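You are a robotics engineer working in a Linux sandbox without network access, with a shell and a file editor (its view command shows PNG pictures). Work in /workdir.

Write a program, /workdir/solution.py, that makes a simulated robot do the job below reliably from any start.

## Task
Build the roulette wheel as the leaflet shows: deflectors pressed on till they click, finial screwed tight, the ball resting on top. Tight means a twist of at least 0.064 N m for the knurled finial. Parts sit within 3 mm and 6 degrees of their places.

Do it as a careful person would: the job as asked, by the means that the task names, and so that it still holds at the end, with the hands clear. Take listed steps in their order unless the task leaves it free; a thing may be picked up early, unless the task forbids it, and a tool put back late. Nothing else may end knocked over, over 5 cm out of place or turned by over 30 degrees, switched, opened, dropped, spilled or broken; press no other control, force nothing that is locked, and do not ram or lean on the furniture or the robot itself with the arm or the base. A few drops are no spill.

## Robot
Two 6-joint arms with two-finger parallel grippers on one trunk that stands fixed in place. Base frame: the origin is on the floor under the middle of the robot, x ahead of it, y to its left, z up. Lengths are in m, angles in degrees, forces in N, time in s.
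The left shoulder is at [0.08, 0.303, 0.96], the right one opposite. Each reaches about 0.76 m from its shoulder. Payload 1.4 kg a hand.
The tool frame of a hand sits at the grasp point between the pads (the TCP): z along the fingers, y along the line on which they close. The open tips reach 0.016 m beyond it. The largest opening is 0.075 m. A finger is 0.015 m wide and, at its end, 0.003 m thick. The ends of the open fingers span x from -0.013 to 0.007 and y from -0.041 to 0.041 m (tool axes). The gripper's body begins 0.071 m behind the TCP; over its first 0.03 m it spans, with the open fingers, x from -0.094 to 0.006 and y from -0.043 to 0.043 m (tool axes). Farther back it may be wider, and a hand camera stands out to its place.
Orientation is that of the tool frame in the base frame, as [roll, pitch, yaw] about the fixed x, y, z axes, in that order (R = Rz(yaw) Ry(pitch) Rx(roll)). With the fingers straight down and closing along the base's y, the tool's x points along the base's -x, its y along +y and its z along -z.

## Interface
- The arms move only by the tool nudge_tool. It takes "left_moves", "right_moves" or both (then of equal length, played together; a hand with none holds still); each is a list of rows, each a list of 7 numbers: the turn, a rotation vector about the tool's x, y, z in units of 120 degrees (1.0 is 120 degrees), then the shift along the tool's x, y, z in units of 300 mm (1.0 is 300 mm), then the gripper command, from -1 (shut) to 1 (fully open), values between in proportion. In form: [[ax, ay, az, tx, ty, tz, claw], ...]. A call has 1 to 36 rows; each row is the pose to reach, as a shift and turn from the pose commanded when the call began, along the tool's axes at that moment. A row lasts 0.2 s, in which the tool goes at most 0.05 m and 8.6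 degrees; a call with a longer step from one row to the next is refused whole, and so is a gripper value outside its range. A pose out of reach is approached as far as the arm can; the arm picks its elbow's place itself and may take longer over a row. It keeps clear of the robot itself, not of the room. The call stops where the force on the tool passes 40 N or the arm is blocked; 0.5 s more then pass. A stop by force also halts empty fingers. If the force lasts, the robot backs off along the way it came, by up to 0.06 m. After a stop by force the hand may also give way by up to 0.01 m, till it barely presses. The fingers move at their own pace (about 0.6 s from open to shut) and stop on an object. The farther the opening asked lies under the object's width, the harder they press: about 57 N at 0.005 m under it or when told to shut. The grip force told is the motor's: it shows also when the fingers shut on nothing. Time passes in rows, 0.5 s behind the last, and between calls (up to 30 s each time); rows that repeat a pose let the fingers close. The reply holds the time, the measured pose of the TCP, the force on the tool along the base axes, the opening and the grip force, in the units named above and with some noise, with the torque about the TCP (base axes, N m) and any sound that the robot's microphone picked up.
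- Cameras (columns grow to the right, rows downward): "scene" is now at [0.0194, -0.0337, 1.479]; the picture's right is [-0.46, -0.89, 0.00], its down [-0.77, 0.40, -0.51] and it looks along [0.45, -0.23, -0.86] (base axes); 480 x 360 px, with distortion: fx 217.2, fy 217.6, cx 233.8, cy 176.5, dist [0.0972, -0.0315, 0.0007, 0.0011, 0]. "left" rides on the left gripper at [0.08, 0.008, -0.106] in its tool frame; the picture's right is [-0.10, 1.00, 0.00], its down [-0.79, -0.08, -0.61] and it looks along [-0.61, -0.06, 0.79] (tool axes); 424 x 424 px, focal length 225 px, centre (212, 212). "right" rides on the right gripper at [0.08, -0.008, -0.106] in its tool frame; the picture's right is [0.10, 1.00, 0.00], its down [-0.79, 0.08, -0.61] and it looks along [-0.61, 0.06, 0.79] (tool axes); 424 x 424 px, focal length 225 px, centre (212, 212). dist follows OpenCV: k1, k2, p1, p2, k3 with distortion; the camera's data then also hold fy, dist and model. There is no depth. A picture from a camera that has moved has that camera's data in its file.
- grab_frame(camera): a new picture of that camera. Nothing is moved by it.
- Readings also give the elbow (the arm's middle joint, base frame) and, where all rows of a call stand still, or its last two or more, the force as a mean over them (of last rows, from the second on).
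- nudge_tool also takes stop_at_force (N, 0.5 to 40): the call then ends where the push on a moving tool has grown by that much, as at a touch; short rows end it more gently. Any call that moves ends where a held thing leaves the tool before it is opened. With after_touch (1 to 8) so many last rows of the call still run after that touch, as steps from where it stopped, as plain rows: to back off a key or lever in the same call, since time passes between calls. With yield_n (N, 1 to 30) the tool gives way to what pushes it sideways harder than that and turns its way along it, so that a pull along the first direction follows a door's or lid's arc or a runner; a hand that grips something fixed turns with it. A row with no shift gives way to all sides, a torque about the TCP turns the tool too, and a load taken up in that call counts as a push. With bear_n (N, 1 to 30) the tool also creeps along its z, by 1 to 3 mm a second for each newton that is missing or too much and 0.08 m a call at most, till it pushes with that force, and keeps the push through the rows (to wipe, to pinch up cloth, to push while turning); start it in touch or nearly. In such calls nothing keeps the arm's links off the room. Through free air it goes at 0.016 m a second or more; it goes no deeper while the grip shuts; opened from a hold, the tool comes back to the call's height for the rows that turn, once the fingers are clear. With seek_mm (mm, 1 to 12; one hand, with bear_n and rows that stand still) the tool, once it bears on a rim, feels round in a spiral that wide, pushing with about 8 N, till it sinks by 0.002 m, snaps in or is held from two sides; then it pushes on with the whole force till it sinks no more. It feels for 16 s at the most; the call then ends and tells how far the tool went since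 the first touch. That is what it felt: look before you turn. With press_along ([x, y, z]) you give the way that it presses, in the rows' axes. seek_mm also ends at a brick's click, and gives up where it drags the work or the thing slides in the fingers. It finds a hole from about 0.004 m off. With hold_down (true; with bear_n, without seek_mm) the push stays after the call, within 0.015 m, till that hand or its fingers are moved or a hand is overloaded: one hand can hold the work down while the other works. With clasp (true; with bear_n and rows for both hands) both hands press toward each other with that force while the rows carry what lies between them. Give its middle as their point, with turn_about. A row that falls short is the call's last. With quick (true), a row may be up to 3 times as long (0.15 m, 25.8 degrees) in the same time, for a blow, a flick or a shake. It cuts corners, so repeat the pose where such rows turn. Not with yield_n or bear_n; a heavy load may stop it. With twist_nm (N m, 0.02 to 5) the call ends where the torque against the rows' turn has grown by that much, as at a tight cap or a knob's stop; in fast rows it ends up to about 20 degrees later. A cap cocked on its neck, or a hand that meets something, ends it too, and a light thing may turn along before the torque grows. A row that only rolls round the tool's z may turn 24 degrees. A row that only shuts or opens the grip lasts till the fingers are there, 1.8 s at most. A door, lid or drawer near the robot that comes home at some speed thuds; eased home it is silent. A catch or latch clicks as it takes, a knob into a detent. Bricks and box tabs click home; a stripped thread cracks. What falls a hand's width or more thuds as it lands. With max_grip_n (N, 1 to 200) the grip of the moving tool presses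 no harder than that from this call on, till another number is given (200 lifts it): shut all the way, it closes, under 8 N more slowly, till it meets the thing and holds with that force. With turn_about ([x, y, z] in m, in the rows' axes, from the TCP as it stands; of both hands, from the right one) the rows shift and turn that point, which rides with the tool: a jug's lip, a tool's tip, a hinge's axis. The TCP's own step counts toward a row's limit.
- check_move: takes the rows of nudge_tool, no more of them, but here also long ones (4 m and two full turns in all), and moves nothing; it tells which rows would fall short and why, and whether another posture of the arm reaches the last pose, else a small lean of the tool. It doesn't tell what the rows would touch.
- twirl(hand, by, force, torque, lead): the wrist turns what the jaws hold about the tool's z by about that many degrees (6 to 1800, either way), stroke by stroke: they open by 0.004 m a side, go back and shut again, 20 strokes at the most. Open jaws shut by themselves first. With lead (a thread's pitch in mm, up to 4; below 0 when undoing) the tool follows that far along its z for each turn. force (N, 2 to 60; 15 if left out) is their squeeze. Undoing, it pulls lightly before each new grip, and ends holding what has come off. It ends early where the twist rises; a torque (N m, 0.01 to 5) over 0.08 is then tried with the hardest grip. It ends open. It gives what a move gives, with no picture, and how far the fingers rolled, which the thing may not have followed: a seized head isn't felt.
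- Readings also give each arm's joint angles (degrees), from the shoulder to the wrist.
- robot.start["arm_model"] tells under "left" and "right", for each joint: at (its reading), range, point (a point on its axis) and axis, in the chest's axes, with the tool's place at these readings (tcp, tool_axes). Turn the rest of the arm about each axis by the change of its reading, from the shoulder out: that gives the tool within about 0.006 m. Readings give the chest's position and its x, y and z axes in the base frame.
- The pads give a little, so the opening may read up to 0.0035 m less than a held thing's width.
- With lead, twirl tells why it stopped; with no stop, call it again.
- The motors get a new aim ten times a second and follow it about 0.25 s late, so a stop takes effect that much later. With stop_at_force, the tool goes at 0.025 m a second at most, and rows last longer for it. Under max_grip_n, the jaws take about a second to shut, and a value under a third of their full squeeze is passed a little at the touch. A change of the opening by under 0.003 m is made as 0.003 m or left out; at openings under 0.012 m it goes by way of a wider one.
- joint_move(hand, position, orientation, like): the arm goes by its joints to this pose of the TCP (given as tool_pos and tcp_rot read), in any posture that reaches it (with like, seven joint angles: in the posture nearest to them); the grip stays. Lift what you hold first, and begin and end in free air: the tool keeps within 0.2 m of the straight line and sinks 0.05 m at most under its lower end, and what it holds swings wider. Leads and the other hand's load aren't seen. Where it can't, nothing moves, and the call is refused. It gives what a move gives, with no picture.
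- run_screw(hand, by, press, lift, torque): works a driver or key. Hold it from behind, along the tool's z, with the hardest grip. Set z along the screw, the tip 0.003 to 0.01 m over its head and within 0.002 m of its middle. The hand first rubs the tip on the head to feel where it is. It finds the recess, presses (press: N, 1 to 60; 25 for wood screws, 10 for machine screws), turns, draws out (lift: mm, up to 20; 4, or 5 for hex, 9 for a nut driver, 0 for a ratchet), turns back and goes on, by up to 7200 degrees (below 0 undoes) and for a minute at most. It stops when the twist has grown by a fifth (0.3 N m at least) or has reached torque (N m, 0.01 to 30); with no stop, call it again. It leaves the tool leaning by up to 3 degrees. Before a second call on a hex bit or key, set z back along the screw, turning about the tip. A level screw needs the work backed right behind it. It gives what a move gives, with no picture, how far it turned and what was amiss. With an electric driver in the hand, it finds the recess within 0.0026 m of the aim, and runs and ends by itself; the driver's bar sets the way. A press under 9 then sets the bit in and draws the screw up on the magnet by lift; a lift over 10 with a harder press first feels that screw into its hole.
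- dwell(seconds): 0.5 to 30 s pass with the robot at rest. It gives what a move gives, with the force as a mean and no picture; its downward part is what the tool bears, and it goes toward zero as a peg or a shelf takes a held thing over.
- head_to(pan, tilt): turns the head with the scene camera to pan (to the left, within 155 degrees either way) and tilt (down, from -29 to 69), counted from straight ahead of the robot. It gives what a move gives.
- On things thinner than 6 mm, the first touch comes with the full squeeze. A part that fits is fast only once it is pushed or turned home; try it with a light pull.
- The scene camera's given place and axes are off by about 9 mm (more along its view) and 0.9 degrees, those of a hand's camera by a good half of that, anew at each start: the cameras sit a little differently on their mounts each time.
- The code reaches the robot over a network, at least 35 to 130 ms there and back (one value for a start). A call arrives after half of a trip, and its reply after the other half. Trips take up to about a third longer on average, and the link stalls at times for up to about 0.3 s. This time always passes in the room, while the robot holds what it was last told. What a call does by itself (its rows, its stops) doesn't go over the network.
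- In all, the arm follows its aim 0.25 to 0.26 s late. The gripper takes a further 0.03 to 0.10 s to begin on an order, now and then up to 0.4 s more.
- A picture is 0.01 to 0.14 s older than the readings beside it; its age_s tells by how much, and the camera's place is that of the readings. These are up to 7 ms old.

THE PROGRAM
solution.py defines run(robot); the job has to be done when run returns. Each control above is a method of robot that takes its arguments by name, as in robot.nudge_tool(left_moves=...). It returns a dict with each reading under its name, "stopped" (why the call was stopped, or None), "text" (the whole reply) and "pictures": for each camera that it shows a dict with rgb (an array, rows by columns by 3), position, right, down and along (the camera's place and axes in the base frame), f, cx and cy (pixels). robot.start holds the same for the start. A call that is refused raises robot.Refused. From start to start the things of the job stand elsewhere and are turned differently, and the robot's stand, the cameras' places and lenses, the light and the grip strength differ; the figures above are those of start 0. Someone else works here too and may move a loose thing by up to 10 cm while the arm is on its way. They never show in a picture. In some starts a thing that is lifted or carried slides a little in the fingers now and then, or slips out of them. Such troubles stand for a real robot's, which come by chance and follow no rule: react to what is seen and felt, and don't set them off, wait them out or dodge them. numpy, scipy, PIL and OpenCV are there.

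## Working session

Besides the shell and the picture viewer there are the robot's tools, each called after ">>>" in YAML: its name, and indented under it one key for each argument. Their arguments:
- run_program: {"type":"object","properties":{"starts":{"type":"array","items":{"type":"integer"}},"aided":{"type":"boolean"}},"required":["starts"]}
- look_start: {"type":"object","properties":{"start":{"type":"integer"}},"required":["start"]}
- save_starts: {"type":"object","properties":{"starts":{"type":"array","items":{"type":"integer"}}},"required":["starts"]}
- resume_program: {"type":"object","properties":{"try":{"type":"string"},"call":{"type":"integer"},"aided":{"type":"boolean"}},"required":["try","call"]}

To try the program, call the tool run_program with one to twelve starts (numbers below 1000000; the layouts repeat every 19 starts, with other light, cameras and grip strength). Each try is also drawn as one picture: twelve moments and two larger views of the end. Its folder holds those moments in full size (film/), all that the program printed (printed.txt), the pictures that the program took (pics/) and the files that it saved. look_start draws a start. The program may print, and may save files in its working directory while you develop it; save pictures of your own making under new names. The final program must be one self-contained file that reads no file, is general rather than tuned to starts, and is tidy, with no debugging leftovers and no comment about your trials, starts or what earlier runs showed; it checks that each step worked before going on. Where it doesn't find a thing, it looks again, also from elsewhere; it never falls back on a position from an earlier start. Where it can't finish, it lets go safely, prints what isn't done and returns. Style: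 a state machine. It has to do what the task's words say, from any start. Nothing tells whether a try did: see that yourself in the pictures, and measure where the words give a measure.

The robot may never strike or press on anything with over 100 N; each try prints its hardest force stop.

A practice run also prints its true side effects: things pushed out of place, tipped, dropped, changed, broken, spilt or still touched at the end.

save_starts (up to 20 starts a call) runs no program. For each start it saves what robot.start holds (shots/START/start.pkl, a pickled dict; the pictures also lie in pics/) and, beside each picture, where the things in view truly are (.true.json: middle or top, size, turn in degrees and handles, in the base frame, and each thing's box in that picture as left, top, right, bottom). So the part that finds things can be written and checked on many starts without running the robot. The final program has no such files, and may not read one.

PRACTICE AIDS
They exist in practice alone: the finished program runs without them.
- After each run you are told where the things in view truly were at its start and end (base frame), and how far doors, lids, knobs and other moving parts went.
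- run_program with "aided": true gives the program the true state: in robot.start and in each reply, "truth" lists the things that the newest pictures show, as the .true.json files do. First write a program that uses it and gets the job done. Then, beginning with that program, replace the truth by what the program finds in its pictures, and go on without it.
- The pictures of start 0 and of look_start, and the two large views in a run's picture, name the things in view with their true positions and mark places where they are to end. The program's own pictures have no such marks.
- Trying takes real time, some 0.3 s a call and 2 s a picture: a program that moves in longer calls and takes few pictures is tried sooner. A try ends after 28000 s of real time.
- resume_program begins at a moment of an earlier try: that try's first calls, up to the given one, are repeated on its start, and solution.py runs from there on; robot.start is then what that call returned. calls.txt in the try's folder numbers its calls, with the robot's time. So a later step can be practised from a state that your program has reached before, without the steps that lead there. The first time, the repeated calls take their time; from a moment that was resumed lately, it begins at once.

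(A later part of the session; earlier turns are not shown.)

```bash
cd /workdir && cat src/d_vision.py src/e_arm.py
```

```text
# -------------------------------------------------------------------------------------- vision

def sample(image, pixels):
    """Bilinear values of an image at an array of (column, row) positions."""
    flat = pixels.reshape(-1, 2).astype(np.float32)
    padded = np.vstack([flat, np.zeros((-len(flat) % 1024 + 1024, 2), np.float32)]).reshape(-1, 1024, 2)
    values = cv2.remap(image, padded, None, cv2.INTER_LINEAR, borderMode=cv2.BORDER_REPLICATE)
    return values.reshape(padded.size // 2, -1)[:len(flat)].reshape(*pixels.shape[:-1], -1)


class View:
    """A picture with the pose of its pinhole camera."""

    def __init__(self, rgb, camera, focal, centre):
        self.image = rgb.astype(np.float32)
        self.camera, self.focal, self.centre = camera, focal, np.asarray(centre, float)
        self.open = np.zeros(rgb.shape[:2], np.uint8)
        self.open[3:-3, 3:-3] = 1
        self.fields = {}
        self.grain = 1.5 * np.median(np.abs(cv2.Laplacian(self.image, cv2.CV_32F))) / 4.5

    @property
    def eye(self):
        return pos(self.camera)

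    def project(self, points):
        local = (points - self.eye) @ axes(self.camera)
        return local[..., :2] / np.maximum(local[..., 2:], 1e-3) * self.focal + self.centre

    def land(self, pixels, height):
        """Where the rays of these pixels meet a level plane."""
        flat = (np.asarray(pixels, float) - self.centre) / self.focal
        rays = np.concatenate([flat, np.ones_like(flat[..., :1])], -1) @ axes(self.camera).T
        return self.eye + rays * (height - self.eye[2]) / np.minimum(rays[..., 2:], -1e-3)

    def cover(self, points, margin=2):
        """Leaves out the part of the picture that the convex hull of these points takes up."""
        hull = cv2.convexHull(np.int32(np.clip(self.project(points), -9999, 9999).round()))
        cv2.fillConvexPoly(self.open, hull, 0)
        cv2.polylines(self.open, [hull], True, 0, 2 * margin + 1)

    def cover_shape(self, shape, T, margin=3):
        for solid, place in shape.solids:
            points = apply(T @ place, solid.points)
            points = points[(points - self.eye) @ self.camera[:3, 2] > 0.02]
            if len(points):
                self.cover(points, margin)
        self.fields = {}

    def shows(self, pixels):
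        return sample(self.open, pixels)[..., 0] > 0

    def in_sight(self, points, others):
        seen = self.shows(self.project(points))
        for other in others:
            seen[seen] = ~other.hides(points[seen], self.eye)
        return seen

    def takes_in(self, places):
        """Which places of the table it sees from near and steeply enough to tell small things."""
        near = norm(places - self.eye) < min(0.46, 2 * (self.eye[2] - TABLE))
        return near & (abs(self.project(places) - self.centre).max(-1) < self.centre.max())

    def field(self, blur):
        """The direction of the edge at each pixel, as its doubled angle, whatever the contrast."""
        if blur not in self.fields:
            gx, gy = (cv2.Sobel(self.image, cv2.CV_32F, *d, scale=0.125) for d in ((1, 0), (0, 1)))
            xx, yy, xy = dot(gx, gx), dot(gy, gy), dot(gx, gy)
            energy = cv2.GaussianBlur(xx + yy, (0, 0), 1.5) + 2 + 4 * self.grain ** 2
            angles = np.dstack([xx - yy, 2 * xy]) * (self.open / energy)[..., None]
            self.fields[blur] = cv2.GaussianBlur(angles.astype(np.float32), (0, 0), blur)
        return self.fields[blur]

    def outline(self, shape, T, others=(), every=2.5, whole=False):
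        """The edges that the shape shows at this pose, in its own frame, `every` pixels apart."""
        eye = (self.eye - pos(T)) @ axes(T)
        edges = shape.edges(eye, every * norm(eye - shape.centre) / self.focal)
        return edges if whole else edges[self.in_sight(apply(T, edges[:, :3]), others)]

    def trace(self, edges, T):
        """Pixels and normals of the edges; a normal points to the brighter side, where known."""
        pixels = self.project(apply(T, edges[:, :3]))
        along = unit(self.project(apply(T, edges[:, :3] + 1e-4 * edges[:, 3:6])) - pixels)
        return pixels, along[..., ::-1] * [1, -1] * np.where(edges[:, 6:] < 0, -1, 1)

    def agreement(self, pixels, normals, blur):
        """From -1 to 1: how well the picture's edges run along the given ones."""
        f, (x, y) = sample(self.field(blur), pixels), np.moveaxis(normals, -1, 0)
        return f[..., 0] * (x * x - y * y) + f[..., 1] * 2 * x * y

    def score(self, edges, T, blur=0.7):
        return self.agreement(*self.trace(edges, T), blur).sum(-1) / max(len(edges), 1)

    def score_shifts(self, edges, T, shifts, blur):
        normals = self.trace(edges, T)[1]
        pixels = self.project(apply(T, edges[:, :3]) + shifts[:, None])
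        return self.agreement(pixels, normals, blur).sum(-1) / max(len(edges), 1)

    def edge_offsets(self, pixels, normals, sided, reach):
        """How far along each normal the likeliest edge lies, and its strength."""
        span = np.arange(-reach - 1.5, reach + 1.51, 0.25)
        line = pixels[:, None] + span[:, None] * normals[:, None]
        across = normals[:, None, ::-1] * [1, -1]
        profile = sum(sample(self.image, line + k * across) for k in (-1, 0, 1)) / 3
        change, span = profile[:, 6:] - profile[:, :-6], span[3:-3]
        strength = np.where(sided[:, None] & (change.sum(-1) < 0), 0, norm(change))
        peak = np.zeros(strength.shape, bool)
        peak[:, 2:-2] = (strength[:, 2:-2] >= strength[:, 1:-3]) & (strength[:, 2:-2] > strength[:, 3:-1])
        best = np.argmax(peak * np.sqrt(strength) * np.exp(-0.5 * (span / (0.8 * reach)) ** 2), 1)
        rows, found = np.arange(len(best)), best > 0
        a, b, c = (strength[rows, np.maximum(best, 2) + k] for k in (-2, 0, 2))
        return span[best] + 0.5 * np.clip(0.5 * (a - c) / np.minimum(a - 2 * b + c, -1e-6), -1, 1), b * found

    def equations(self, edges, T, reach):
        """Linear equations for the step that lays the edges on the picture's."""
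        pixels, normals = self.trace(edges, T)
        offsets, strength = self.edge_offsets(pixels, normals, edges[:, 6] != 0, reach)
        points = apply(T, edges[:, :3])
        depth = (points - self.eye) @ self.camera[:3, 2]
        slope = np.column_stack([self.focal * normals, -dot(normals, pixels - self.centre)])
        slope = (slope / depth[:, None]) @ axes(self.camera).T
        weights = strength ** 2 / (strength ** 2 + (4 + 4 * self.grain) ** 2)
        return np.hstack([slope, np.cross(points - pos(T), slope)]), offsets, weights


@dataclass
class Fit:
    pose: np.ndarray
    covariance: np.ndarray
    score: float
    count: int


def fit(sights, start, prior, covariance, reaches, others=(), noise=0.5):
    """Refines a pose on the edges in (view, shape) pairs, from a prior pose and its covariance."""
    T, known = start, np.linalg.inv(covariance)
    total = known
    for reach in reaches:
        outlines = [(view, view.outline(shape, T, others)) for view, shape in sights]
        if sum(len(edges) for _, edges in outlines) < 8:
            return Fit(start, covariance, 0.0, 0)
        J, offsets, weights = map(np.concatenate, zip(*[view.equations(edges, T, reach)
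                                                        for view, edges in outlines if len(edges)]))
        step = np.zeros(6)
        for scale in np.linspace(1, 0.3, 4) * reach:
            w = weights / (1 + ((offsets - J @ step) / scale) ** 2) / noise ** 2
            total = known + (J.T * w) @ J
            step = np.linalg.solve(total, J.T @ (w * offsets) + known @ gap(prior, T))
        T = moved(T, step)
    score = sum(view.score(edges, T) * len(edges) for view, edges in outlines) / len(J)
    return Fit(T, np.linalg.inv(total), float(score), len(J))


def search(view, shape, prior, covariance, others=(), count=1200):
    """The pose that fits best within the prior's spread: draws, keeps the best and draws round them."""
    size = view.focal * shape.reach / norm(view.eye - pos(prior))
    edges = view.outline(shape, prior, others, every=np.clip(size / 15, 2, 9))
    if len(edges) < 8:
        return Fit(prior, covariance, 0.0, 0)
    sizes, directions = np.linalg.eigh(covariance)
    root = (directions * np.sqrt(np.maximum(sizes, 0))).T
    draws = np.random.default_rng(0).normal(size=(count, 6))
    blur = float(np.clip(view.focal * math.sqrt(np.trace(covariance[:2, :2])) / norm(view.eye - pos(prior)) / 5, 1, 3))
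    kept = np.zeros((1, 6))
    for scale in (1.6, 0.5, 0.2, 0.08):
        tried = np.resize(kept, draws.shape) + scale * draws
        scores = view.score(edges, moved(prior, tried @ root), round(max(1, blur * min(2 * scale, 1))))
        kept = tried[np.argsort(0.004 * dot(tried, tried) - scores)[:count // 40]]
    return fit([(view, shape)], moved(prior, kept[0] @ root), prior, covariance, (2.5, 1.5, 1.5), others)


def misreading(eye, thing):
    """The covariance of what a picture gets wrong about a thing, above all a small one's distance."""
    ray = thing.centre - eye
    blur = 0.3 * norm(ray) / 225
    covariance = variances(spread(blur, blur / thing.shape.reach))
    covariance[:3, :3] += np.outer(ray, ray) * (blur / thing.shape.reach) ** 2
    return covariance


def variances(*sigmas):
    return np.diag(np.hstack(sigmas) ** 2)


def standing(shift, turn):
    """The covariance of a pose that rests flat on the table."""
    return variances([shift, shift, 0.2 * MM, 0.1 * DEG, 0.1 * DEG, turn])


def camera_of(picture):
    R = np.column_stack([picture['right'], picture['down'], picture['along']])
    return pose(picture['position'], Rotation.from_matrix(R).as_matrix())


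def head_view(picture):
    f, centre = picture['f'], np.array([picture['cx'], picture['cy']]) - 0.5
    lens = np.array([[f, 0, centre[0]], [0, picture.get('fy', f), centre[1]], [0, 0, 1]])
    square = np.array([[f, 0, centre[0]], [0, f, centre[1]], [0, 0, 1]])
    rgb = cv2.undistort(picture['rgb'], lens, np.asarray(picture.get('dist', np.zeros(5))), None, square)
    return View(rgb, camera_of(picture), f, centre)


def fit_mount(nominal, shots):
    """The camera's pose on the hand, from the fingers' edges in (picture, opening) pairs."""
    sights = []
    for picture, opening in shots:
        lines = np.vstack(sides(FINGER_LINES, opening) + [PALM_LINE[None]])
        view = View(picture['rgb'], np.eye(4), picture['f'], (picture['cx'] - 0.5, picture['cy'] - 0.5))
        sights.append((view, Shape(Wire(apply(inv(nominal), lines)))))
    shifts = grid(steps(9 * MM, MM), steps(9 * MM, MM), steps(24 * MM, 1.5 * MM))
    scores = sum(view.score_shifts(view.outline(shape, np.eye(4), every=7), np.eye(4), shifts, 1.5)
                 for view, shape in sights[:3])
    found = fit(sights, pose(shifts[scores.argmax()]), np.eye(4), variances(spread(8 * MM, 0.4 * DEG)),
                (3, 2, 1.5, 1.5))
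    return nominal @ inv(found.pose), found.score


def spot_bowl(view):
    """The bowl in a picture from afar: a ring of light wood, dark within and without."""
    places = grid(np.arange(0.1, 1.0, 0.008), np.arange(-1.0, 1.0, 0.008), [TABLE])
    places = places[view.shows(view.project(places))]
    wood = (orange(view.image) * view.open).astype(np.float32)

    def share(radius, height):
        ring = radius * level(np.arange(24) * math.pi / 12) + height * UP
        return sample(wood, view.project(places[:, None] + ring)).mean((1, 2))

    scores = share(0.106, 0.052) - (share(0.06, 0.045) + share(0.155, 0.06)) / 2
    T = pose(places[scores.argmax()])
    found = fit([(view, BOWL)], T, T, variances([0.03, 0.03, 2 * MM], [0.01] * 3), (3, 2, 1.5))
    return pos(found.pose), scores.max()


def spot_leaflet(view, bowl):
    """The leaflet behind the bowl: a bright leaning rectangle that faces it."""
    light = np.log(view.image.min(-1) + 20).astype(np.float32)
    u, v = grid(np.linspace(-1, 1, 9), np.linspace(-1, 1, 7)).T
    rim = np.maximum(abs(u), abs(v)) == 1

    def face(grow):
        up = 0.5 + v[rim] * (0.5 + grow / 0.306)
        return np.column_stack([u[rim] * (0.21 + grow), 0.153 * up - 0.0965, 0.265 * up])

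    def contrast(T, width):
        inner, outer = (sample(light, view.project(apply(T, face(g))))[..., 0] for g in (-width, width))
        return np.clip(inner - outer, -0.3, 0.8).mean(-1)

    yaw, aside, back = grid(heading(bowl) - math.pi / 2 + steps(100, 4) * DEG,
                            steps(0.21, 0.015), np.arange(0.24, 0.44, 0.015)).T
    T = upright(bowl + aside[:, None] * level(yaw) + back[:, None] * level(yaw + math.pi / 2), yaw)
    best = T[contrast(T, 0.016).argmax()]
    for size, width in ((0.005, 0.009), (0.002, 0.005)):
        x, y, yaw = grid(steps(4, 1), steps(4, 1), steps(4, 1)).T * size
        T = moved(best, np.column_stack([x, y, 0 * x, 0 * x, 0 * x, 4 * yaw]))
        scores = contrast(T, width)
        best = T[scores.argmax()]
    return best, scores.max()


def likely_places(view, kind, count):
    """Places on the table that have more of a kind's colour than their surroundings."""
    paint, ring = np.float32(kind.paint(view.image)), level(np.arange(20) * math.pi / 10)
    places = grid(view.eye[0] + steps(0.36, 3 * MM), view.eye[1] + steps(0.36, 3 * MM), [TABLE])
    places = places[view.takes_in(places)]

    def mean(radius):
        pixels = view.project(places[:, None] + radius * ring + kind.ring[1] * UP)
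        shown = view.shows(pixels)
        return (sample(paint, pixels)[..., 0] * shown).sum(1) / np.maximum(shown.sum(1), 1), shown.mean(1)

    (inner, inner_shown), (outer, outer_shown) = mean(kind.ring[0]), mean(kind.radius + 8 * MM)
    contrast = (inner - outer) * (inner_shown > 0.55) * (outer_shown > 0.25)
    for _ in range(count):
        if contrast.max(initial=0) > 0.4:
            place = places[contrast.argmax()]
            contrast[norm(places - place) < np.clip(kind.radius, 0.02, 0.04)] = 0
            yield place


def spot_part(view, kind, place):
    """The best fit of a kind of part near a place, however it rests there."""
    span = np.clip(0.6 * kind.shape.reach, 7 * MM, 15 * MM)
    shifts = grid(steps(span, 1.2 * MM), steps(span, 1.2 * MM), [0])
    every = np.clip(view.focal * kind.shape.reach / norm(view.eye - place) / 8, 2, 9)

    def coarse(T):
        scores = view.score_shifts(view.outline(kind.shape, T, every=every, whole=True), T, shifts, 1.0)
        return scores.max(), pose(pos(T) + shifts[scores.argmax()], axes(T))

    def fine(T, lean):
        found = fit([(view, kind.shape)], T, T, variances([4 * MM, 4 * MM, 3 * MM, lean, lean, 10 * DEG]),
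                    (2.5, 1.5, 1.5))
        found.score *= min(1, found.count / (0.7 * len(view.outline(kind.shape, found.pose, whole=True))))
        return found

    def best(flat):
        starts = sorted(map(coarse, kind.rests(place, flat)), key=lambda start: -start[0])
        return max((fine(T, (1 if flat else 8) * DEG) for _, T in starts[:2]), key=lambda found: found.score)

    flat = best(True)
    leaning = best(False) if kind.leans else flat
    return leaning if leaning.score > flat.score + 0.1 and tilt_of(leaning.pose) > 4 * DEG else flat


def green_pocket(view, T):
    """Where the green pocket lies on a wheel at this pose; None if it does not show."""
    angles = np.arange(360) * DEG
    pixels = view.project(apply(T, np.multiply.outer([0.056, 0.061, 0.066], level(angles)) + 10 * MM * UP))
    share = (green(sample(view.image, pixels)) * view.shows(pixels)).mean(0)
    near = abs(wrap(angles - angles[:, None])) < 8 * DEG
    sums = near @ share
    return heading((share * near[sums.argmax()]) @ level(angles)) if sums.max() > 4 else None


# --------------------------------------------------------------------------- calibration and arms

class Trouble(Exception):
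    """A step did not work out as planned."""


class Calibration:
    """A Kalman filter over the errors of both arms' readings and the places of the things seen.

    An arm's errors: six joint offsets, shift and tilt of its base, the give of three joints under
    weight, a step in the tool's frame, and what is left over in each joint at the present posture.
    """
    LEFT_OVER = np.full(6, 0.12 * DEG)
    SIGMAS = np.hstack([np.array([0.8, 0.6, 0.6, 1.5, 1.3, 4]) * DEG, [5 * MM] * 3, [0.3 * DEG, 0.5 * DEG],
                        [0.001, 0.002, 0.003], spread(0.8 * MM, 0.25 * DEG), LEFT_OVER])
    SIZE = len(SIGMAS)

    def __init__(self):
        self.errors = np.zeros((2, self.SIZE))
        self.errors[:, 10:14] = -0.7 * DEG, 0.0008, 0, 0.0055
        self.things = []
        self.covariance = variances(self.SIGMAS, self.SIGMAS)

    def span(self, item):
        if isinstance(item, Thing):
            return 2 * self.SIZE + 6 * self.things.index(item) + np.arange(6)
        return item.index * self.SIZE + np.arange(self.SIZE)

    def put(self, thing, T, covariance):
        """Starts afresh with a thing at about this pose."""
        if thing not in self.things:
            self.things.append(thing)
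            self.covariance = np.pad(self.covariance, (0, 6))
        span = self.span(thing)
        thing.carrier, thing.place = None, T
        self.covariance[span], self.covariance[:, span] = 0, 0
        self.covariance[np.ix_(span, span)] = covariance

    def hand(self, arm, q, errors=None):
        """The true pose of the tool at these angles of the joints."""
        e = self.errors[arm.index] if errors is None else errors
        bent = q + e[..., :6] + e[..., 20:]
        bent[..., 1:4] += e[..., 11:14] * arm.chain.weight_torques(q)[..., 1:4]
        base = pose(arm.chain.base + e[..., 6:9], rot(e[..., 9:11] @ np.eye(2, 3))) @ pose(-arm.chain.base)
        return base @ arm.chain.forward(bent) @ pose(e[..., 14:17], rot(e[..., 17:20]))

    def drift(self, arm, travel):
        """What was left over at the last posture fades as the joints move on."""
        keep, rest = math.exp(-travel / (40 * DEG)), self.span(arm)[-6:]
        self.errors[arm.index, -6:] *= keep
        self.covariance[rest] *= keep
        self.covariance[:, rest] *= keep
        self.covariance[rest, rest] += (1 - keep ** 2) * self.LEFT_OVER ** 2

    def slopes(self, arm, thing):
        """How a thing seems to step, seen from this arm's hand, with each of the unknowns."""
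        hands = self.hand(arm, arm.links, self.errors[arm.index] + 1e-5 * np.eye(self.SIZE))
        slopes = np.zeros((6, len(self.covariance)))
        slopes[:, self.span(arm)] = gap(arm.pose @ inv(hands) @ thing.pose, thing.pose).T / 1e-5
        slopes[:, self.span(thing)] = np.eye(6)
        return slopes

    def doubt(self, arm, thing):
        """How far from its pose a thing may seem to be, in a picture from this arm."""
        slopes = self.slopes(arm, thing)
        return slopes @ self.covariance @ slopes.T + misreading(pos(arm.pose @ arm.mount), thing)

    def correct(self, change):
        self.errors += change[:2 * self.SIZE].reshape(2, -1)
        for thing, step in zip(self.things, change[2 * self.SIZE:].reshape(-1, 6)):
            if thing.place is not None and not thing.carrier:
                thing.place = moved(thing.place, step)

    def learn(self, arm, thing, found):
        """Takes in a fit that began from the thing's pose and its doubt."""
        doubt, seen = self.doubt(arm, thing), inv(arm.pose) @ found.pose
        gain = self.covariance @ self.slopes(arm, thing).T @ np.linalg.inv(doubt)
        self.correct(gain @ gap(arm.pose @ seen, thing.pose))
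        self.covariance -= gain @ (doubt - found.covariance) @ gain.T


class Arm:
    """One arm: its readings, its command, its camera, and its moves in true poses."""
    ROW_SHIFT, ROW_TURN, MOST_ROWS = 0.04, 7.5 * DEG, 36
    PLAY = np.array([0.14, 0, 0, 0, 0.09, 0.04]) * DEG
    STIFFNESS = np.array([80, 80, 80, 10, 10, 10])
    DEAD = PLAY + np.array([0.14, 0.32, 0.18, 0.14, 0.16, 0.18]) * DEG

    def __init__(self, robot, side, calibration):
        self.robot, self.side, self.calibration = robot, side, calibration
        self.index, self.sign = (0, 1) if side == 'left' else (1, -1)
        self.chain = Chain(np.add(robot.start['chest position'], [0.06, 0.3 * self.sign, 0]))
        self.q, self.play, self.sounds = None, np.zeros(6), ''
        self.take(robot.start)
        self.command, self.sag, self.taken_up = self.read, np.zeros(6), np.zeros(6)
        self.claw = 1.0
        self.held = None
        self.mount = self.first_mount = inv(self.read) @ camera_of(robot.start['pictures'][side])

    def take(self, reply):
        self.reply = reply
        turn = Rotation.from_euler('xyz', reply[self.side + '_tcp_rot'], degrees=True)
        self.read = pose(reply[self.side + '_tool_pos'], turn.as_matrix())
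        self.opening = reply[self.side + '_gripper_width']
        self.force = np.array(reply[self.side + '_force'])
        self.sounds += str(reply.get('heard') or '')
        before, self.q = self.q, self.chain.inverse(self.read)
        if before is not None:
            self.play = np.clip(self.play - (self.q - before), -self.PLAY, self.PLAY)
            self.calibration.drift(self, norm(self.q - before))

    @property
    def links(self):
        """The joints' angles, which trail the motors' by their play."""
        return self.q + self.play

    @property
    def pose(self):
        return self.calibration.hand(self, self.links)

    def distance(self, places):
        return norm((places - self.chain.base)[..., :2])

    def joints_for(self, T):
        """The joints' angles at which the tool has this true pose."""
        read = T @ inv(self.pose) @ self.read
        for _ in range(3):
            q = self.chain.inverse(read)
            read = T @ inv(self.calibration.hand(self, q)) @ self.chain.forward(q)
        return self.chain.inverse(read)

    def reaches(self, T):
        """The joints' slack at true poses."""
        return self.chain.slack(self.joints_for(T))

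    def send(self, commands, touching=False, **options):
        """Runs through commanded poses, a row each.  In free air, notes how the joints sag."""
        for first in range(0, len(commands), self.MOST_ROWS):
            batch = np.array(commands[first:first + self.MOST_ROWS])
            relative = inv(self.command) @ batch
            rows = np.column_stack([rotvec(axes(relative)) / (120 * DEG), pos(relative) / 0.3,
                                    np.full(len(batch), self.claw)])
            self.take(self.robot.nudge_tool(**{self.side + '_moves': rows.tolist()}, **options))
            for turn in np.diff(self.chain.inverse(np.array([self.command, *batch])), axis=0):
                self.taken_up = np.clip(self.taken_up + turn, -self.DEAD, self.DEAD)
            self.command = batch[-1]
            if self.reply['stopped']:
                self.command = self.read
                return False
        if not touching:
            self.sag += 0.7 * (self.chain.inverse(self.command) - self.links - self.taken_up - self.sag)
        return True

    def eased(self, path, pace=1.0):
        """The poses of path(0..1) in rows that begin and end gently."""
        fine = gap(path(np.linspace(0, 1, 21)[1:]), path(np.linspace(0, 1, 21)[:-1]))
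        rows = 20 * max(norm(fine[:, :3]).max() / self.ROW_SHIFT, norm(fine[:, 3:]).max() / self.ROW_TURN) / pace
        speeds = np.ones(max(1, math.ceil(rows)))
        if len(speeds) > 1:
            speeds = np.hstack([0.4, speeds, 0.5, 0.15])
        return path(np.cumsum(speeds) / speeds.sum())

    def swing(self, goal, pace=1.0):
        """Goes to a posture, straight in the joints' space."""
        q = self.chain.inverse(self.command)
        if not self.send(self.eased(lambda u: self.chain.forward(q + np.outer(u, goal + self.sag - q)), pace)):
            raise Trouble(f'the {self.side} arm was stopped: {self.reply["stopped"]}')

    def glide(self, command, pace=1.0, **options):
        """Moves the commanded pose in a straight line."""
        step = gap(command, self.command)
        return self.send(self.eased(lambda u: moved(self.command, np.outer(u, step)), pace), **options)

    def line(self, T, pace=0.3, push=(0, 0, 0), **options):
        """Takes the tool straight to a true pose, there to push with the fingertips by a force."""
        goal = self.joints_for(T)
        take_up = np.clip(self.taken_up + 3 * (goal - self.links), -self.DEAD, self.DEAD)
        give = np.hstack([push, np.cross(TIP * T[:3, 2], push)]) @ self.chain.jacobian(goal) / self.STIFFNESS
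        return self.glide(self.chain.forward(goal + self.sag + take_up + give), pace, **options)

    def miss(self, T):
        """How far the fingertips are from a pose; height counts less, a degree as a millimetre."""
        tips = pose([0, 0, TIP])
        step = gap(T @ tips, self.pose @ tips)
        return max(norm(step[:2]), abs(step[2]) / 1.5, norm(step[3:] * [1, 1, 0.5]) * 0.7 * MM / DEG)

    def settle(self, T, within=0.7 * MM, tries=7):
        """Moves and corrects till the soft joints have truly brought the tool to a pose."""
        for _ in range(tries):
            if self.miss(T) < within:
                break
            self.line(T)

    def rise(self, height, **options):
        self.line(raised(self.pose, height), **options)

    def set_opening(self, opening, **options):
        self.claw = float(np.clip(2 * opening / FULL_OPENING - 1, -1, 1))
        self.send([self.command] * 2, touching=True, **options)

    def picture(self):
        return self.robot.grab_frame(camera=self.side)['pictures'][self.side]

    def view(self, picture=None):
        """A picture of the hand's camera, with the hand itself left out."""
        picture, T = picture or self.picture(), self.pose
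        view = View(picture['rgb'], T @ self.mount, picture['f'], (picture['cx'] - 0.5, picture['cy'] - 0.5))
        for corners in sides(FINGER.corners, self.opening) + [PALM.corners]:
            view.cover(apply(T, corners))
        return view

    def clearance(self, T, things, floor=0.0):
        """How near the hand, with what it holds, comes to the things at true poses."""
        points = hand_points(self.opening)
        if self.held:
            points = np.vstack([points, apply(self.held.place, self.held.shape.points)])
        points = apply(T, points)
        return np.minimum(clearance(points, things), points[..., 2].min(-1) - TABLE - floor)
```

```bash
cd /workdir && cat src/f_bench.py
```

```text
# ------------------------------------------------------------------------- the bench and its motions

class Bench:
    """What is known of the table, and the moves and looks that do not touch anything."""
    PARKED = np.array([55, -20, 100, 80, 0, 0]) * DEG

    def __init__(self, robot):
        self.robot = robot
        self.calibration = Calibration()
        self.arms = [Arm(robot, side, self.calibration) for side in ('right', 'left')]
        self.bowl, self.leaflet = Thing(BOWL), Thing(LEAFLET, name='leaflet')
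        self.parts = [Part(kind) for kind in KINDS.values() for _ in range(4 if kind.name == 'deflector' else 1)]
        self.leads, self.mistaken = [], []
        self.border = None
        self.working = None
        self.calibrated = set()
        self.bowl_found = False

    def things(self, *without):
        """All that stands on the table."""
        return [thing for thing in [self.bowl, self.leaflet] + self.parts
                if thing.place is not None and thing not in without and thing.carrier not in self.arms]

    # ---- moving through the air

    def parking(self, arm):
        return self.PARKED * [arm.sign, 1, 1, 1, 1, 1]

    def use(self, arm):
        """One arm works at a time; the other waits out of the way."""
        if self.working not in (None, arm):
            self.travel(self.working, self.calibration.hand(self.working, self.parking(self.working)))
        self.working = arm

    def detours(self, arm, T):
        """Postures above a pose and nearer to the shoulder, with what each costs."""
        up, back = grid([0, 0.03, 0.07, 0.12, 0.18], [0, 0.03, 0.08, 0.16]).T
        inward = -level(heading(pos(T) - arm.chain.base))
        q = arm.joints_for(pose(pos(T) + np.outer(up, UP) + np.outer(back, inward), axes(T)))
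        usable = arm.chain.slack(q) > min(2 * DEG, arm.chain.slack(q[0]) - 1e-6)
        return q[usable], (up + 1.3 * back)[usable]

    def travel(self, arm, goal, margin=0.022, pace=1.0):
        """Takes the hand to a true pose, over and round whatever is in the way."""
        self.use(arm)
        things = self.things()

        def room(q):
            return arm.clearance(self.calibration.hand(arm, q), things, floor=0.025)

        def is_free(a, b, least):
            count = 3 + int(abs(b - a).max() / (2.5 * DEG))
            return np.all(room(np.linspace(a, b, count)) > least)

        (exits, exit_costs), (entries, entry_costs) = self.detours(arm, arm.pose), self.detours(arm, goal)
        first, last = exits[0], entries[0]
        if arm.chain.slack(last) < 0:
            raise Trouble('a pose is out of reach')
        near_start, near_goal = (min(margin, room(q) - 2 * MM) for q in (first, last))
        short = norm(pos(goal) - pos(arm.pose)) < 0.08
        if is_free(first, last, min(near_start, near_goal) if short else margin):
            return arm.swing(last, pace=pace)
        exit_room, entry_room = room(exits), room(entries)
        for k in np.argsort(np.add.outer(exit_costs, entry_costs), axis=None):
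            i, j = divmod(k, len(entries))
            if (min(exit_room[i], entry_room[j]) > margin and is_free(first, exits[i], near_start)
                    and is_free(entries[j], last, near_goal) and is_free(exits[i], entries[j], margin)):
                for q in [exits[i]] * bool(i) + [entries[j]] * bool(j):
                    arm.swing(q, pace)
                return arm.swing(last, pace)
        raise Trouble('no free way for the hand')

    # ---- looking

    def viewpoints(self, arm, target, distance, yaw=None, pitch=0.0, aim=18 * DEG):
        """Hand poses from which the camera sees the target below the fingers, the best first."""
        radial = heading(target - arm.chain.base)
        turn, tip, farther = grid(steps(100, 10) * DEG, np.arange(0, 61, 6) * DEG, [1, 1.2, 1.5, 2]).T
        R = hand_axes(radial + turn, tip)
        ray = np.array([-math.sin(aim), 0, math.cos(aim)])
        T = pose(target - np.einsum('nij,nj->ni', R, pos(arm.mount) + np.outer(distance * farther, ray)), R)
        cost = abs(wrap(radial + turn - (radial if yaw is None else yaw))) + 2 * abs(tip - pitch) + 3 * farther
        order = np.argsort(cost)
        for k in order[arm.reaches(T[order]) > 6 * DEG]:
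            if arm.clearance(T[k], self.things(), floor=0.02) > 0.02:
                yield T[k]

    def look_at(self, arm, target, distance, **wishes):
        for T in self.viewpoints(arm, target, distance, **wishes):
            self.travel(arm, T)
            return arm.view()
        raise Trouble('no place to look from')

    def arm_for(self, place):
        """The arm that is best put to look at a place, ready to do so."""
        arm = min(self.arms, key=lambda arm: arm.distance(place) - 0.1 * (arm is self.working)
                  - 0.1 * (arm in self.calibrated) + 0.3 * (arm.distance(place) > 0.68))
        self.calibrate(arm)
        return arm

    def accept(self, arm, view, thing, found, least):
        """Takes a fit into the calibration, if it is good and no great surprise."""
        step = gap(found.pose, thing.pose)
        surprise = step @ np.linalg.solve(self.calibration.doubt(arm, thing), step)
        trace('see', thing.name, found.score, found.count, surprise, step / spread(MM, DEG))
        if found.score < least or found.count < 15 or surprise > 30:
            return False
        self.calibration.learn(arm, thing, found)
        view.camera = arm.pose @ arm.mount
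        return True

    def see_bowl(self, arm, view):
        prior, doubt = self.bowl.pose, self.calibration.doubt(arm, self.bowl)
        others = [part for part in self.parts if part.carrier]
        start = search(view, BARE_BOWL, prior, doubt, others).pose
        play = min(3 * math.sqrt(doubt[5, 5]), math.pi / 4)
        if play > 1.5 * DEG:
            turns = start @ upright((0, 0, 0), steps(play, 0.25 * DEG))
            start = turns[view.score(view.outline(PEGS_ALONE, start, whole=True), turns, 1).argmax()]
        return self.accept(arm, view, self.bowl, fit([(view, BOWL)], start, prior, doubt, (2, 1.5), others), 0.7)

    def see_part(self, arm, view, part):
        found = search(view, part.shape, part.pose, self.calibration.doubt(arm, part), self.things(part))
        seen = self.accept(arm, view, part, found, 0.8 * part.kind.least)
        if seen and part.name == 'wheel':
            part.place = part.place @ upright((0, 0, 0), green_pocket(view, part.pose) or 0.0)
        return seen

    def see_held(self, arm, view):
        """Finds how the part lies between the fingers."""
        part, turn = arm.held, np.kron(np.eye(2), axes(arm.pose))
        prior = arm.pose @ part.gripped
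        play = turn @ variances(np.array([1.5, 0.4, 0.8]) * MM, np.array([0.4, 2, 1.5]) * DEG) @ turn.T
        doubt = play + misreading(view.eye, part)
        found = search(view, part.shape, prior, doubt)
        part.place = inv(arm.pose) @ moved(prior, play @ np.linalg.solve(doubt, gap(found.pose, prior)))
        trace('held', found.score, found.count, gap(part.place, part.gripped) / spread(MM, DEG))
        return found.score

    # ---- finding the bowl

    def park(self):
        """Takes both arms up and aside, before anything is known of the table."""
        for arm in self.arms:
            arm.glide(raised(arm.read, max(1.04 - arm.read[2, 3], 0.001)))
            arm.swing(self.parking(arm))

    def head_look(self, pan, tilt):
        self.robot.head_to(pan=float(pan), tilt=float(tilt))
        return head_view(self.robot.grab_frame(camera='scene')['pictures']['scene'])

    def spot_bowl(self):
        """The bowl and the leaflet, as the head's camera sees them."""
        self.use(None)
        first = self.robot.start['head pan, tilt'][0]
        for turn in (0, -30, 30, -60, 60):
            view = self.head_look(first + turn, 50)
            place, score = spot_bowl(view)
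            if score > 0.5:
                if self.calibrated:
                    return place, self.leaflet.pose
                leaflet, contrast = spot_leaflet(view, place)
                if contrast > 0.25:
                    return place, leaflet
        raise Trouble('the bowl and the leaflet were not found')

    def find_bowl(self):
        """Finds the bowl from afar, then exactly.  At first, its side that faces the leaflet is the back."""
        place, self.leaflet.place = self.spot_bowl()
        front = self.bowl if self.calibrated else self.leaflet
        self.calibration.put(self.bowl, upright([*place[:2], TABLE], heading(front.pose[:, 0])),
                             standing(0.015, 12 * DEG))
        if self.calibrated:
            arm = min(self.calibrated, key=lambda arm: arm.distance(place))
            if not self.see_bowl(arm, self.look_at(arm, place + 0.05 * UP, 0.27, pitch=10 * DEG)):
                raise Trouble('the bowl is not where it seemed to be')
        else:
            self.arm_for(place)
            self.leaflet.place = moved(self.leaflet.place, [*(pos(self.bowl.pose) - place)[:2], 0, 0, 0, 0])
        self.bowl_found = True

    def calibrate(self, arm):
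        """Finds the camera's place on the hand and the arm's errors, from looks into the bowl."""
        if arm in self.calibrated:
            return
        self.use(arm)
        centre = pos(self.bowl.pose) + 0.05 * UP
        radial, shots, stands = heading(centre - arm.chain.base), [], []
        for turn, pitch, distance in ((0, 10, 0.27), (-50, 10, 0.24), (50, 10, 0.24), (0, 30, 0.23)):
            goal = next(self.viewpoints(arm, centre, distance, radial + turn * DEG, pitch * DEG), None)
            if goal is not None:
                self.travel(arm, goal)
                shots.append((arm.picture(), arm.opening))
                stands.append((arm.q, arm.play))
        arm.mount, score = fit_mount(arm.first_mount, shots)
        before, seen = (self.calibration.errors.copy(), self.calibration.covariance.copy()), []
        for (picture, _), (arm.q, arm.play) in zip(shots, stands):
            self.calibration.drift(arm, math.inf)
            seen.append(self.see_bowl(arm, arm.view(picture)))
        if score < 0.4 or len(seen) < 2 or not all(seen):
            self.calibration.errors, self.calibration.covariance = before
            self.bowl_found = False
            raise Trouble(f'the {arm.side} camera did not see the bowl where it was')
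        self.calibrated.add(arm)

    # ---- finding the parts

    def scan(self, centre, radius):
        """Views that between them show the table round a place, with the known things masked."""
        cells = grid(centre[0] + steps(radius, 0.02), centre[1] + steps(radius, 0.02), [TABLE + 5 * MM])
        cells = cells[(norm(cells - centre) < radius) & (cells[:, 0] > 0.2) & (self.leaflet.local(cells)[:, 1] < 0)
                      & (np.minimum(*[arm.distance(cells) for arm in self.arms]) < 0.77)
                      & (clearance(cells[:, None], self.things()) > 0.015)]
        views, unaimed = [], norm(cells - centre) < 0.45
        while len(views) < 18 and unaimed.any():
            gain = (norm(cells[unaimed, None] - cells) < 0.1) @ (1.3 - norm(cells - centre) / radius)
            if views and gain.max() < 6:
                break
            target = cells[unaimed][gain.argmax()]
            unaimed &= norm(cells - target) > 0.07
            arm = self.arm_for(target)
            goal = next((T for T in self.viewpoints(arm, target, 0.26) if T[2, 3] > TABLE + 0.1), None)
            if goal is not None:
                self.travel(arm, goal)
                views.append(arm.view())
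                for thing in self.things() + [arm.held] * bool(arm.held):
                    self.mask(views[-1], thing)
                unseen = ~(views[-1].takes_in(cells) & views[-1].shows(
                    views[-1].project(cells[:, None] + 0.01 * level(QUARTERS))).all(1))
                cells, unaimed = cells[unseen], unaimed[unseen]
                trace('scan', arm.side, target, len(cells))
        return views

    def mask(self, view, thing):
        if not isinstance(thing, Part):
            return view.cover_shape(thing.shape, thing.pose, 7)
        found = search(view, thing.shape, thing.pose, variances(spread(4 * MM, DEG)), count=400)
        T = found.pose if found.score > 0.6 * thing.kind.least else thing.pose
        view.cover_shape(thing.shape, T)
        if thing.name == 'ball':
            view.cover_shape(STAND, raised(T, -0.01))

    def look_for_parts(self, centre, radius):
        """Gives each part whose place is unknown the likeliest one within a circle, if there is any."""
        views = self.scan(centre, radius)
        for kind in KINDS.values():
            lost = [part for part in self.parts if part.kind is kind and part.place is None]
            fits = [spot_part(view, kind, place) for view in views * bool(lost)
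                    for place in likely_places(view, kind, 8 if kind.paint is jagged else 3)]
            for found in sorted(fits, key=lambda found: -found.score):
                if lost and found.score > kind.least and self.is_new(kind, pos(found.pose)):
                    part = lost.pop()
                    self.put(part, found.pose, 6 * MM)
                    trace('found', part.name, found.score, part.centre, tilt_of(part.pose) / DEG)
                    for view in views:
                        self.mask(view, part)
        if self.border is None:
            self.border = ConvexHull(np.vstack([apply(thing.pose, thing.shape.points)[:, :2]
                                                for thing in self.things()])).equations

    def is_new(self, kind, place):
        """Whether a place is neither that of a known part of this kind nor one that misled twice."""
        known = [pos(part.pose) for part in self.parts if part.kind is kind and part.place is not None]
        return (all(norm(place - other) > 0.022 for other in known)
                and sum(other is kind and norm(place - there) < 0.015 for other, there in self.mistaken) < 2)

    def put(self, part, T, shift):
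        """Notes that a part lies on the table at about this pose; flat, unless it plainly leans."""
        turn = 12 * DEG if 1 < part.kind.copies < 36 else 0.1 * DEG
        if tilt_of(T) > 4 * DEG:
            return self.calibration.put(part, T, variances([shift, shift, 3 * MM, 4 * DEG, 4 * DEG, 4 * DEG]))
        floor = part.kind.floors[abs(TABLE + part.kind.floors - T[2, 3]).argmin()]
        self.calibration.put(part, upright([*pos(T)[:2], TABLE + floor], heading(T[:, 0])), standing(shift, turn))
```

```bash
cd /workdir && cat src/h_handling.py
```

```text
# ------------------------------------------------------------------------------------- handling

@dataclass
class Carry:
    """Which arm takes which part by which grasp, and the pose in which the part is to end."""
    cost: float
    part: Part = None
    arm: Arm = None
    grasp: tuple = None
    goal: np.ndarray = None
    seat: np.ndarray = None    # With a seat, the goal is in the bowl's frame; without, on the table.


class Handler(Bench):
    """Plans how to carry parts, picks them up and sets them down.

    Costs of grasps are tables like a kind's grasps: a row for each turn in which the part looks
    alike.  A part that is taken by one grasp can be left by any other in the same column.
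    """
    GAP, RAIL, RELAY_COST = 6 * MM, 0.045, 0.7

    def outside(self, points):
        """How far points lie outside the part of the table that the things stood on."""
        return (points[..., :2] @ self.border[:, :2].T + self.border[:, 2]).max(-1)

    def room(self, hands, opening, things):
        """The hand's clearance at these poses; away from the things, the table may have a rail."""
        points = apply(hands, hand_points(opening))
        body = points[:, 2 * len(FINGER.points):]
        height = body[..., 2] - TABLE
        low = height < self.RAIL
        height[low] = np.minimum(height[low], 0.03 - self.outside(body[low]))
        return np.min([clearance(points, things, 0.012), height.min(-1) - 5 * MM,
                       10 * (points[..., 2].min(-1) - TABLE)], 0)

    def grasp_costs(self, arm, part, T, lift=0.05, gap=GAP, columns=True, without=()):
        """What each grasp costs for the part at a pose and up to `lift` above; infinite if it fails."""
        hands, opening = T @ part.kind.grasps, part.kind.width + 2 * gap
        pitch, slope = np.arctan2(-hands[..., 2, 0], -hands[..., 2, 2]), abs(hands[..., 2, 1])
        usable = columns & (abs(pitch - 12 * DEG) < 52 * DEG) & (slope < 0.5)
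        usable[usable] = arm.chain.slack(arm.chain.inverse(hands[usable])) > -8 * DEG
        costs = np.full(usable.shape, np.inf)
        if usable.any():
            hands, pitch, slope = hands[usable], pitch[usable], slope[usable]
            q = arm.joints_for(hands)
            slack = np.minimum(arm.chain.slack(q), arm.reaches(raised(hands, lift)))
            room = np.where(slack > 3 * DEG, 1.0, 0.0)
            for height in (0, 0.02):
                free = room > 0
                room[free] = np.minimum(room[free], self.room(raised(hands[free], height), opening,
                                                              self.things(part, *without)))
            costs[usable] = np.where(room > 0, abs(pitch) + np.maximum(-pitch, 0) + slope + 0.1 * abs(q[:, 5])
                                     + np.maximum(25 * DEG - slack, 0) + 100 * np.maximum(6 * MM - room, 0), np.inf)
        return costs + abs(part.kind.yaw) * (part.name == 'deflector') + 20 * part.kind.pinch

    def lying_on(self, part):
        """The loose parts that cover some of this one."""
        points = apply(part.pose, part.shape.points)
        return [other for other in self.things(part, self.bowl, self.leaflet)
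                if other.askew and other.centre[2] > part.centre[2] and other.hides(points, part.centre + UP).any()]

    def take_costs(self, arm, part, without=()):
        costs = np.full(part.kind.grasps.shape[:2], np.inf)
        if part.carrier is arm:
            costs[part.grasp] = 0
        elif part.carrier not in self.arms and set(self.lying_on(part)) <= set(without):
            costs = self.grasp_costs(arm, part, part.pose, without=without)
        return costs

    def seat_costs(self, arm, part, seat):
        kind = part.kind
        costs = 2 * self.grasp_costs(arm, part, self.bowl.pose @ raised(seat, kind.drop),
                                     SPINDLE_TOP + 0.025 - kind.seat - kind.drop, 4 * MM)
        if part.name == 'deflector':
            costs[:, kind.yaw != 0] = np.inf
        if part.name == 'finial':
            stroke = np.isfinite(costs).sum(0)
            costs += np.where(stroke > 6, 25 / np.maximum(stroke, 1), np.inf)
        return costs

    def plan_fitting(self, part, seat, takes, gives):
        """The best way to carry a part straight to its seat."""
        carries = []
        for arm in self.arms:
            totals = takes[arm].min(0) + gives[arm].min(0)
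            column = totals.argmin()
            i, j = takes[arm][:, column].argmin(), gives[arm][:, column].argmin()
            carries.append(Carry(totals[column], part, arm, (i, column), seat @ part.kind.turns[j - i], seat))
        return min(carries, key=lambda carry: carry.cost)

    def free_spots(self, part):
        """Poses on the table with room round them, in no order."""
        centre, random = pos(self.bowl.pose), np.random.default_rng(len(self.mistaken))
        spots = random.permutation(grid(centre[0] + steps(0.6, 0.015), centre[1] + steps(0.6, 0.015), [TABLE]))
        spots = spots[self.outside(spots) < 0.01 - part.kind.radius]
        discs = spots[:, None] + 5 * MM * UP + (part.kind.radius + 8 * MM) * np.vstack(
            [size * level(np.arange(16) * math.pi / 8) for size in (0, 0.35, 0.7, 1)])
        spots = spots[clearance(discs, self.things(part)) > 0.012]
        spots = spots[np.min([np.full(len(spots), 1.0)] + [norm(spots - place) for place in self.leads], 0)
                      > part.kind.radius + 0.05]
        return upright(spots, random.uniform(0, part.kind.period, len(spots)))

    def plan_relay(self, part, takes, gives=None):
        """The best way to set a part down flat elsewhere, and to go on from there to its seat."""
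        def onward(T):
            if gives is None:
                return norm(pos(T) - pos(part.pose))
            costs = [(self.grasp_costs(arm, part, T, columns=worthwhile(gives[arm])).min(0) + gives[arm].min(0)).min()
                     for arm in self.arms]
            return min(*costs, 20 + 10 * norm(pos(T) - pos(self.bowl.pose)))

        def worthwhile(costs):
            return costs.min(0) < costs.min() + 0.8

        best, tried = Carry(np.inf), 0
        for T in self.free_spots(part)[:250]:
            for arm in self.arms:
                puts = self.grasp_costs(arm, part, T, columns=worthwhile(takes[arm]))
                totals = takes[arm].min(0) + puts.min(0) + self.RELAY_COST + 0.5 * (arm not in self.calibrated)
                column = totals.argmin()
                if totals[column] < best.cost:
                    i, j = takes[arm][:, column].argmin(), puts[:, column].argmin()
                    carry = Carry(totals[column] + onward(T), part, arm, (i, column), T @ part.kind.turns[j - i])
                    best, tried = min(best, carry, key=lambda carry: carry.cost), tried + 1
            if tried > (25 if best.cost < 20 else 60):
                break
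        return best

    def plan(self, parts, seats):
        """The best next carry that brings one of the parts to one of the seats, or nearer to it."""
        takes = {part: {arm: self.take_costs(arm, part) for arm in self.arms} for part in parts}
        gives = [{arm: self.seat_costs(arm, parts[0], seat) for arm in self.arms} for seat in seats]
        best = min([Carry(np.inf)] + [self.plan_fitting(part, seat, takes[part], give) for part in parts
                                      for seat, give in zip(seats, gives) if not part.askew or part.carrier is self.bowl],
                   key=lambda carry: carry.cost)

        def least(costs):
            return min(table.min() for table in costs.values())

        part, give = min(parts, key=lambda part: least(takes[part])), min(gives, key=least, default=None)
        if np.isfinite(least(takes[part])) and (
                give is None or best.cost > least(takes[part]) + least(give) + 2 * self.RELAY_COST):
            best = min(best, self.plan_relay(part, takes[part], give), key=lambda carry: carry.cost)
        return best

    def in_the_way(self, parts):
        """A loose part without which one of these could be gripped."""
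        for part in parts:
            loose = [other for other in self.things(part, self.bowl, self.leaflet) if not other.carrier]
            loose.sort(key=lambda other: (not other.askew, norm(other.centre - part.centre) - other.kind.radius))
            for without in [[other] for other in loose[:4]] + [loose[:2], loose[:4]]:
                if any(np.isfinite(self.take_costs(arm, part, without)).any() for arm in self.arms):
                    yield without[0]

    # ---- doing

    def inspect(self, part):
        """Looks closely at a part and its neighbours; tells whether it is there."""
        arm = self.arm_for(part.centre)
        for turn in (0, 50, -50):
            yaw = heading(part.centre - arm.chain.base) + turn * DEG
            view = self.look_at(arm, part.centre, 0.17 + part.kind.radius, yaw=yaw)
            if self.see_part(arm, view, part) and (part.name != 'wheel' or green_pocket(view, part.pose) is not None):
                for other in self.things(part, self.bowl, self.leaflet):
                    if norm(other.centre - part.centre) < 0.07 + other.kind.radius and not other.carrier:
                        self.see_part(arm, view, other)
                return True
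        return False

    def pick(self, carry):
        """Grips the part and lifts it; tells whether it was there."""
        arm, part, kind = carry.arm, carry.part, carry.part.kind
        grasp, above = kind.grasps[carry.grasp], kind.height - kind.lows[0] + 8 * MM
        self.calibrate(arm)
        self.travel(arm, raised(part.pose @ grasp, above + 0.03))
        arm.set_opening(kind.width + 2 * self.GAP + 3 * MM)
        for height in (above, 4 * MM, 0):
            if not self.see_part(arm, arm.view(), part) and height > 4 * MM:
                return False
            arm.settle(raised(part.pose @ grasp, height), within=0.8 * MM + height / 5)
            trace('settled', gap(arm.pose, raised(part.pose @ grasp, height)) / spread(MM, DEG))
        self.see_part(arm, arm.view(), part)
        arm.set_opening(0, max_grip_n=200)
        step = gap(inv(arm.pose) @ part.pose, inv(grasp))
        trace('gripped', arm.opening / MM, arm.reply[arm.side + '_gripper_force'], step / spread(MM, DEG))
        if abs(arm.opening + MM - kind.width) > 4 * MM:
            arm.set_opening(max(arm.opening, kind.width) + 2 * self.GAP)
            arm.rise(0.04)
            return False
        if part.askew:
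            self.leads.append(pos(part.pose))
        part.carrier, part.grasp, arm.held = arm, carry.grasp, part
        part.place = part.gripped = moved(inv(grasp), step * [1, 0, 1, 0, 1, 0])
        arm.rise(0.04)
        self.check_grip(arm)
        return True

    def check_grip(self, arm):
        if arm.opening < arm.held.kind.width - 6 * MM:
            part, arm.held = arm.held, None
            self.lose(part)
            raise Trouble(f'the {part.name} slipped out of the fingers')

    def lose(self, part):
        self.leads.append(pos(part.pose) * [1, 1, 0] + TABLE * UP)
        part.carrier = part.place = None

    def release(self, arm, gap):
        part, arm.held = arm.held, None
        arm.set_opening(arm.opening + 2 * gap)
        part.hand_over(self.bowl)

    def set_down(self, carry):
        arm, part = carry.arm, carry.part
        self.see_held(arm, arm.view())
        T = carry.goal @ inv(part.place)
        self.travel(arm, raised(T, 0.04))
        self.check_grip(arm)
        arm.settle(raised(T, 0.012), within=2 * MM)
        for depth in (3 * MM, 8 * MM, 13 * MM):
            arm.line(raised(T, -depth), touching=True)
            trace('down', gap(arm.pose, T) / spread(MM, DEG), arm.force)
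            if arm.pose[2, 3] > T[2, 3] - depth + 3 * MM:
                break
        arm.rise(0, touching=True)
        self.release(arm, self.GAP)
        self.put(part, upright(pos(part.pose), heading(part.pose[:, 0])), 3 * MM)
        arm.rise(part.kind.height + 0.02)
```

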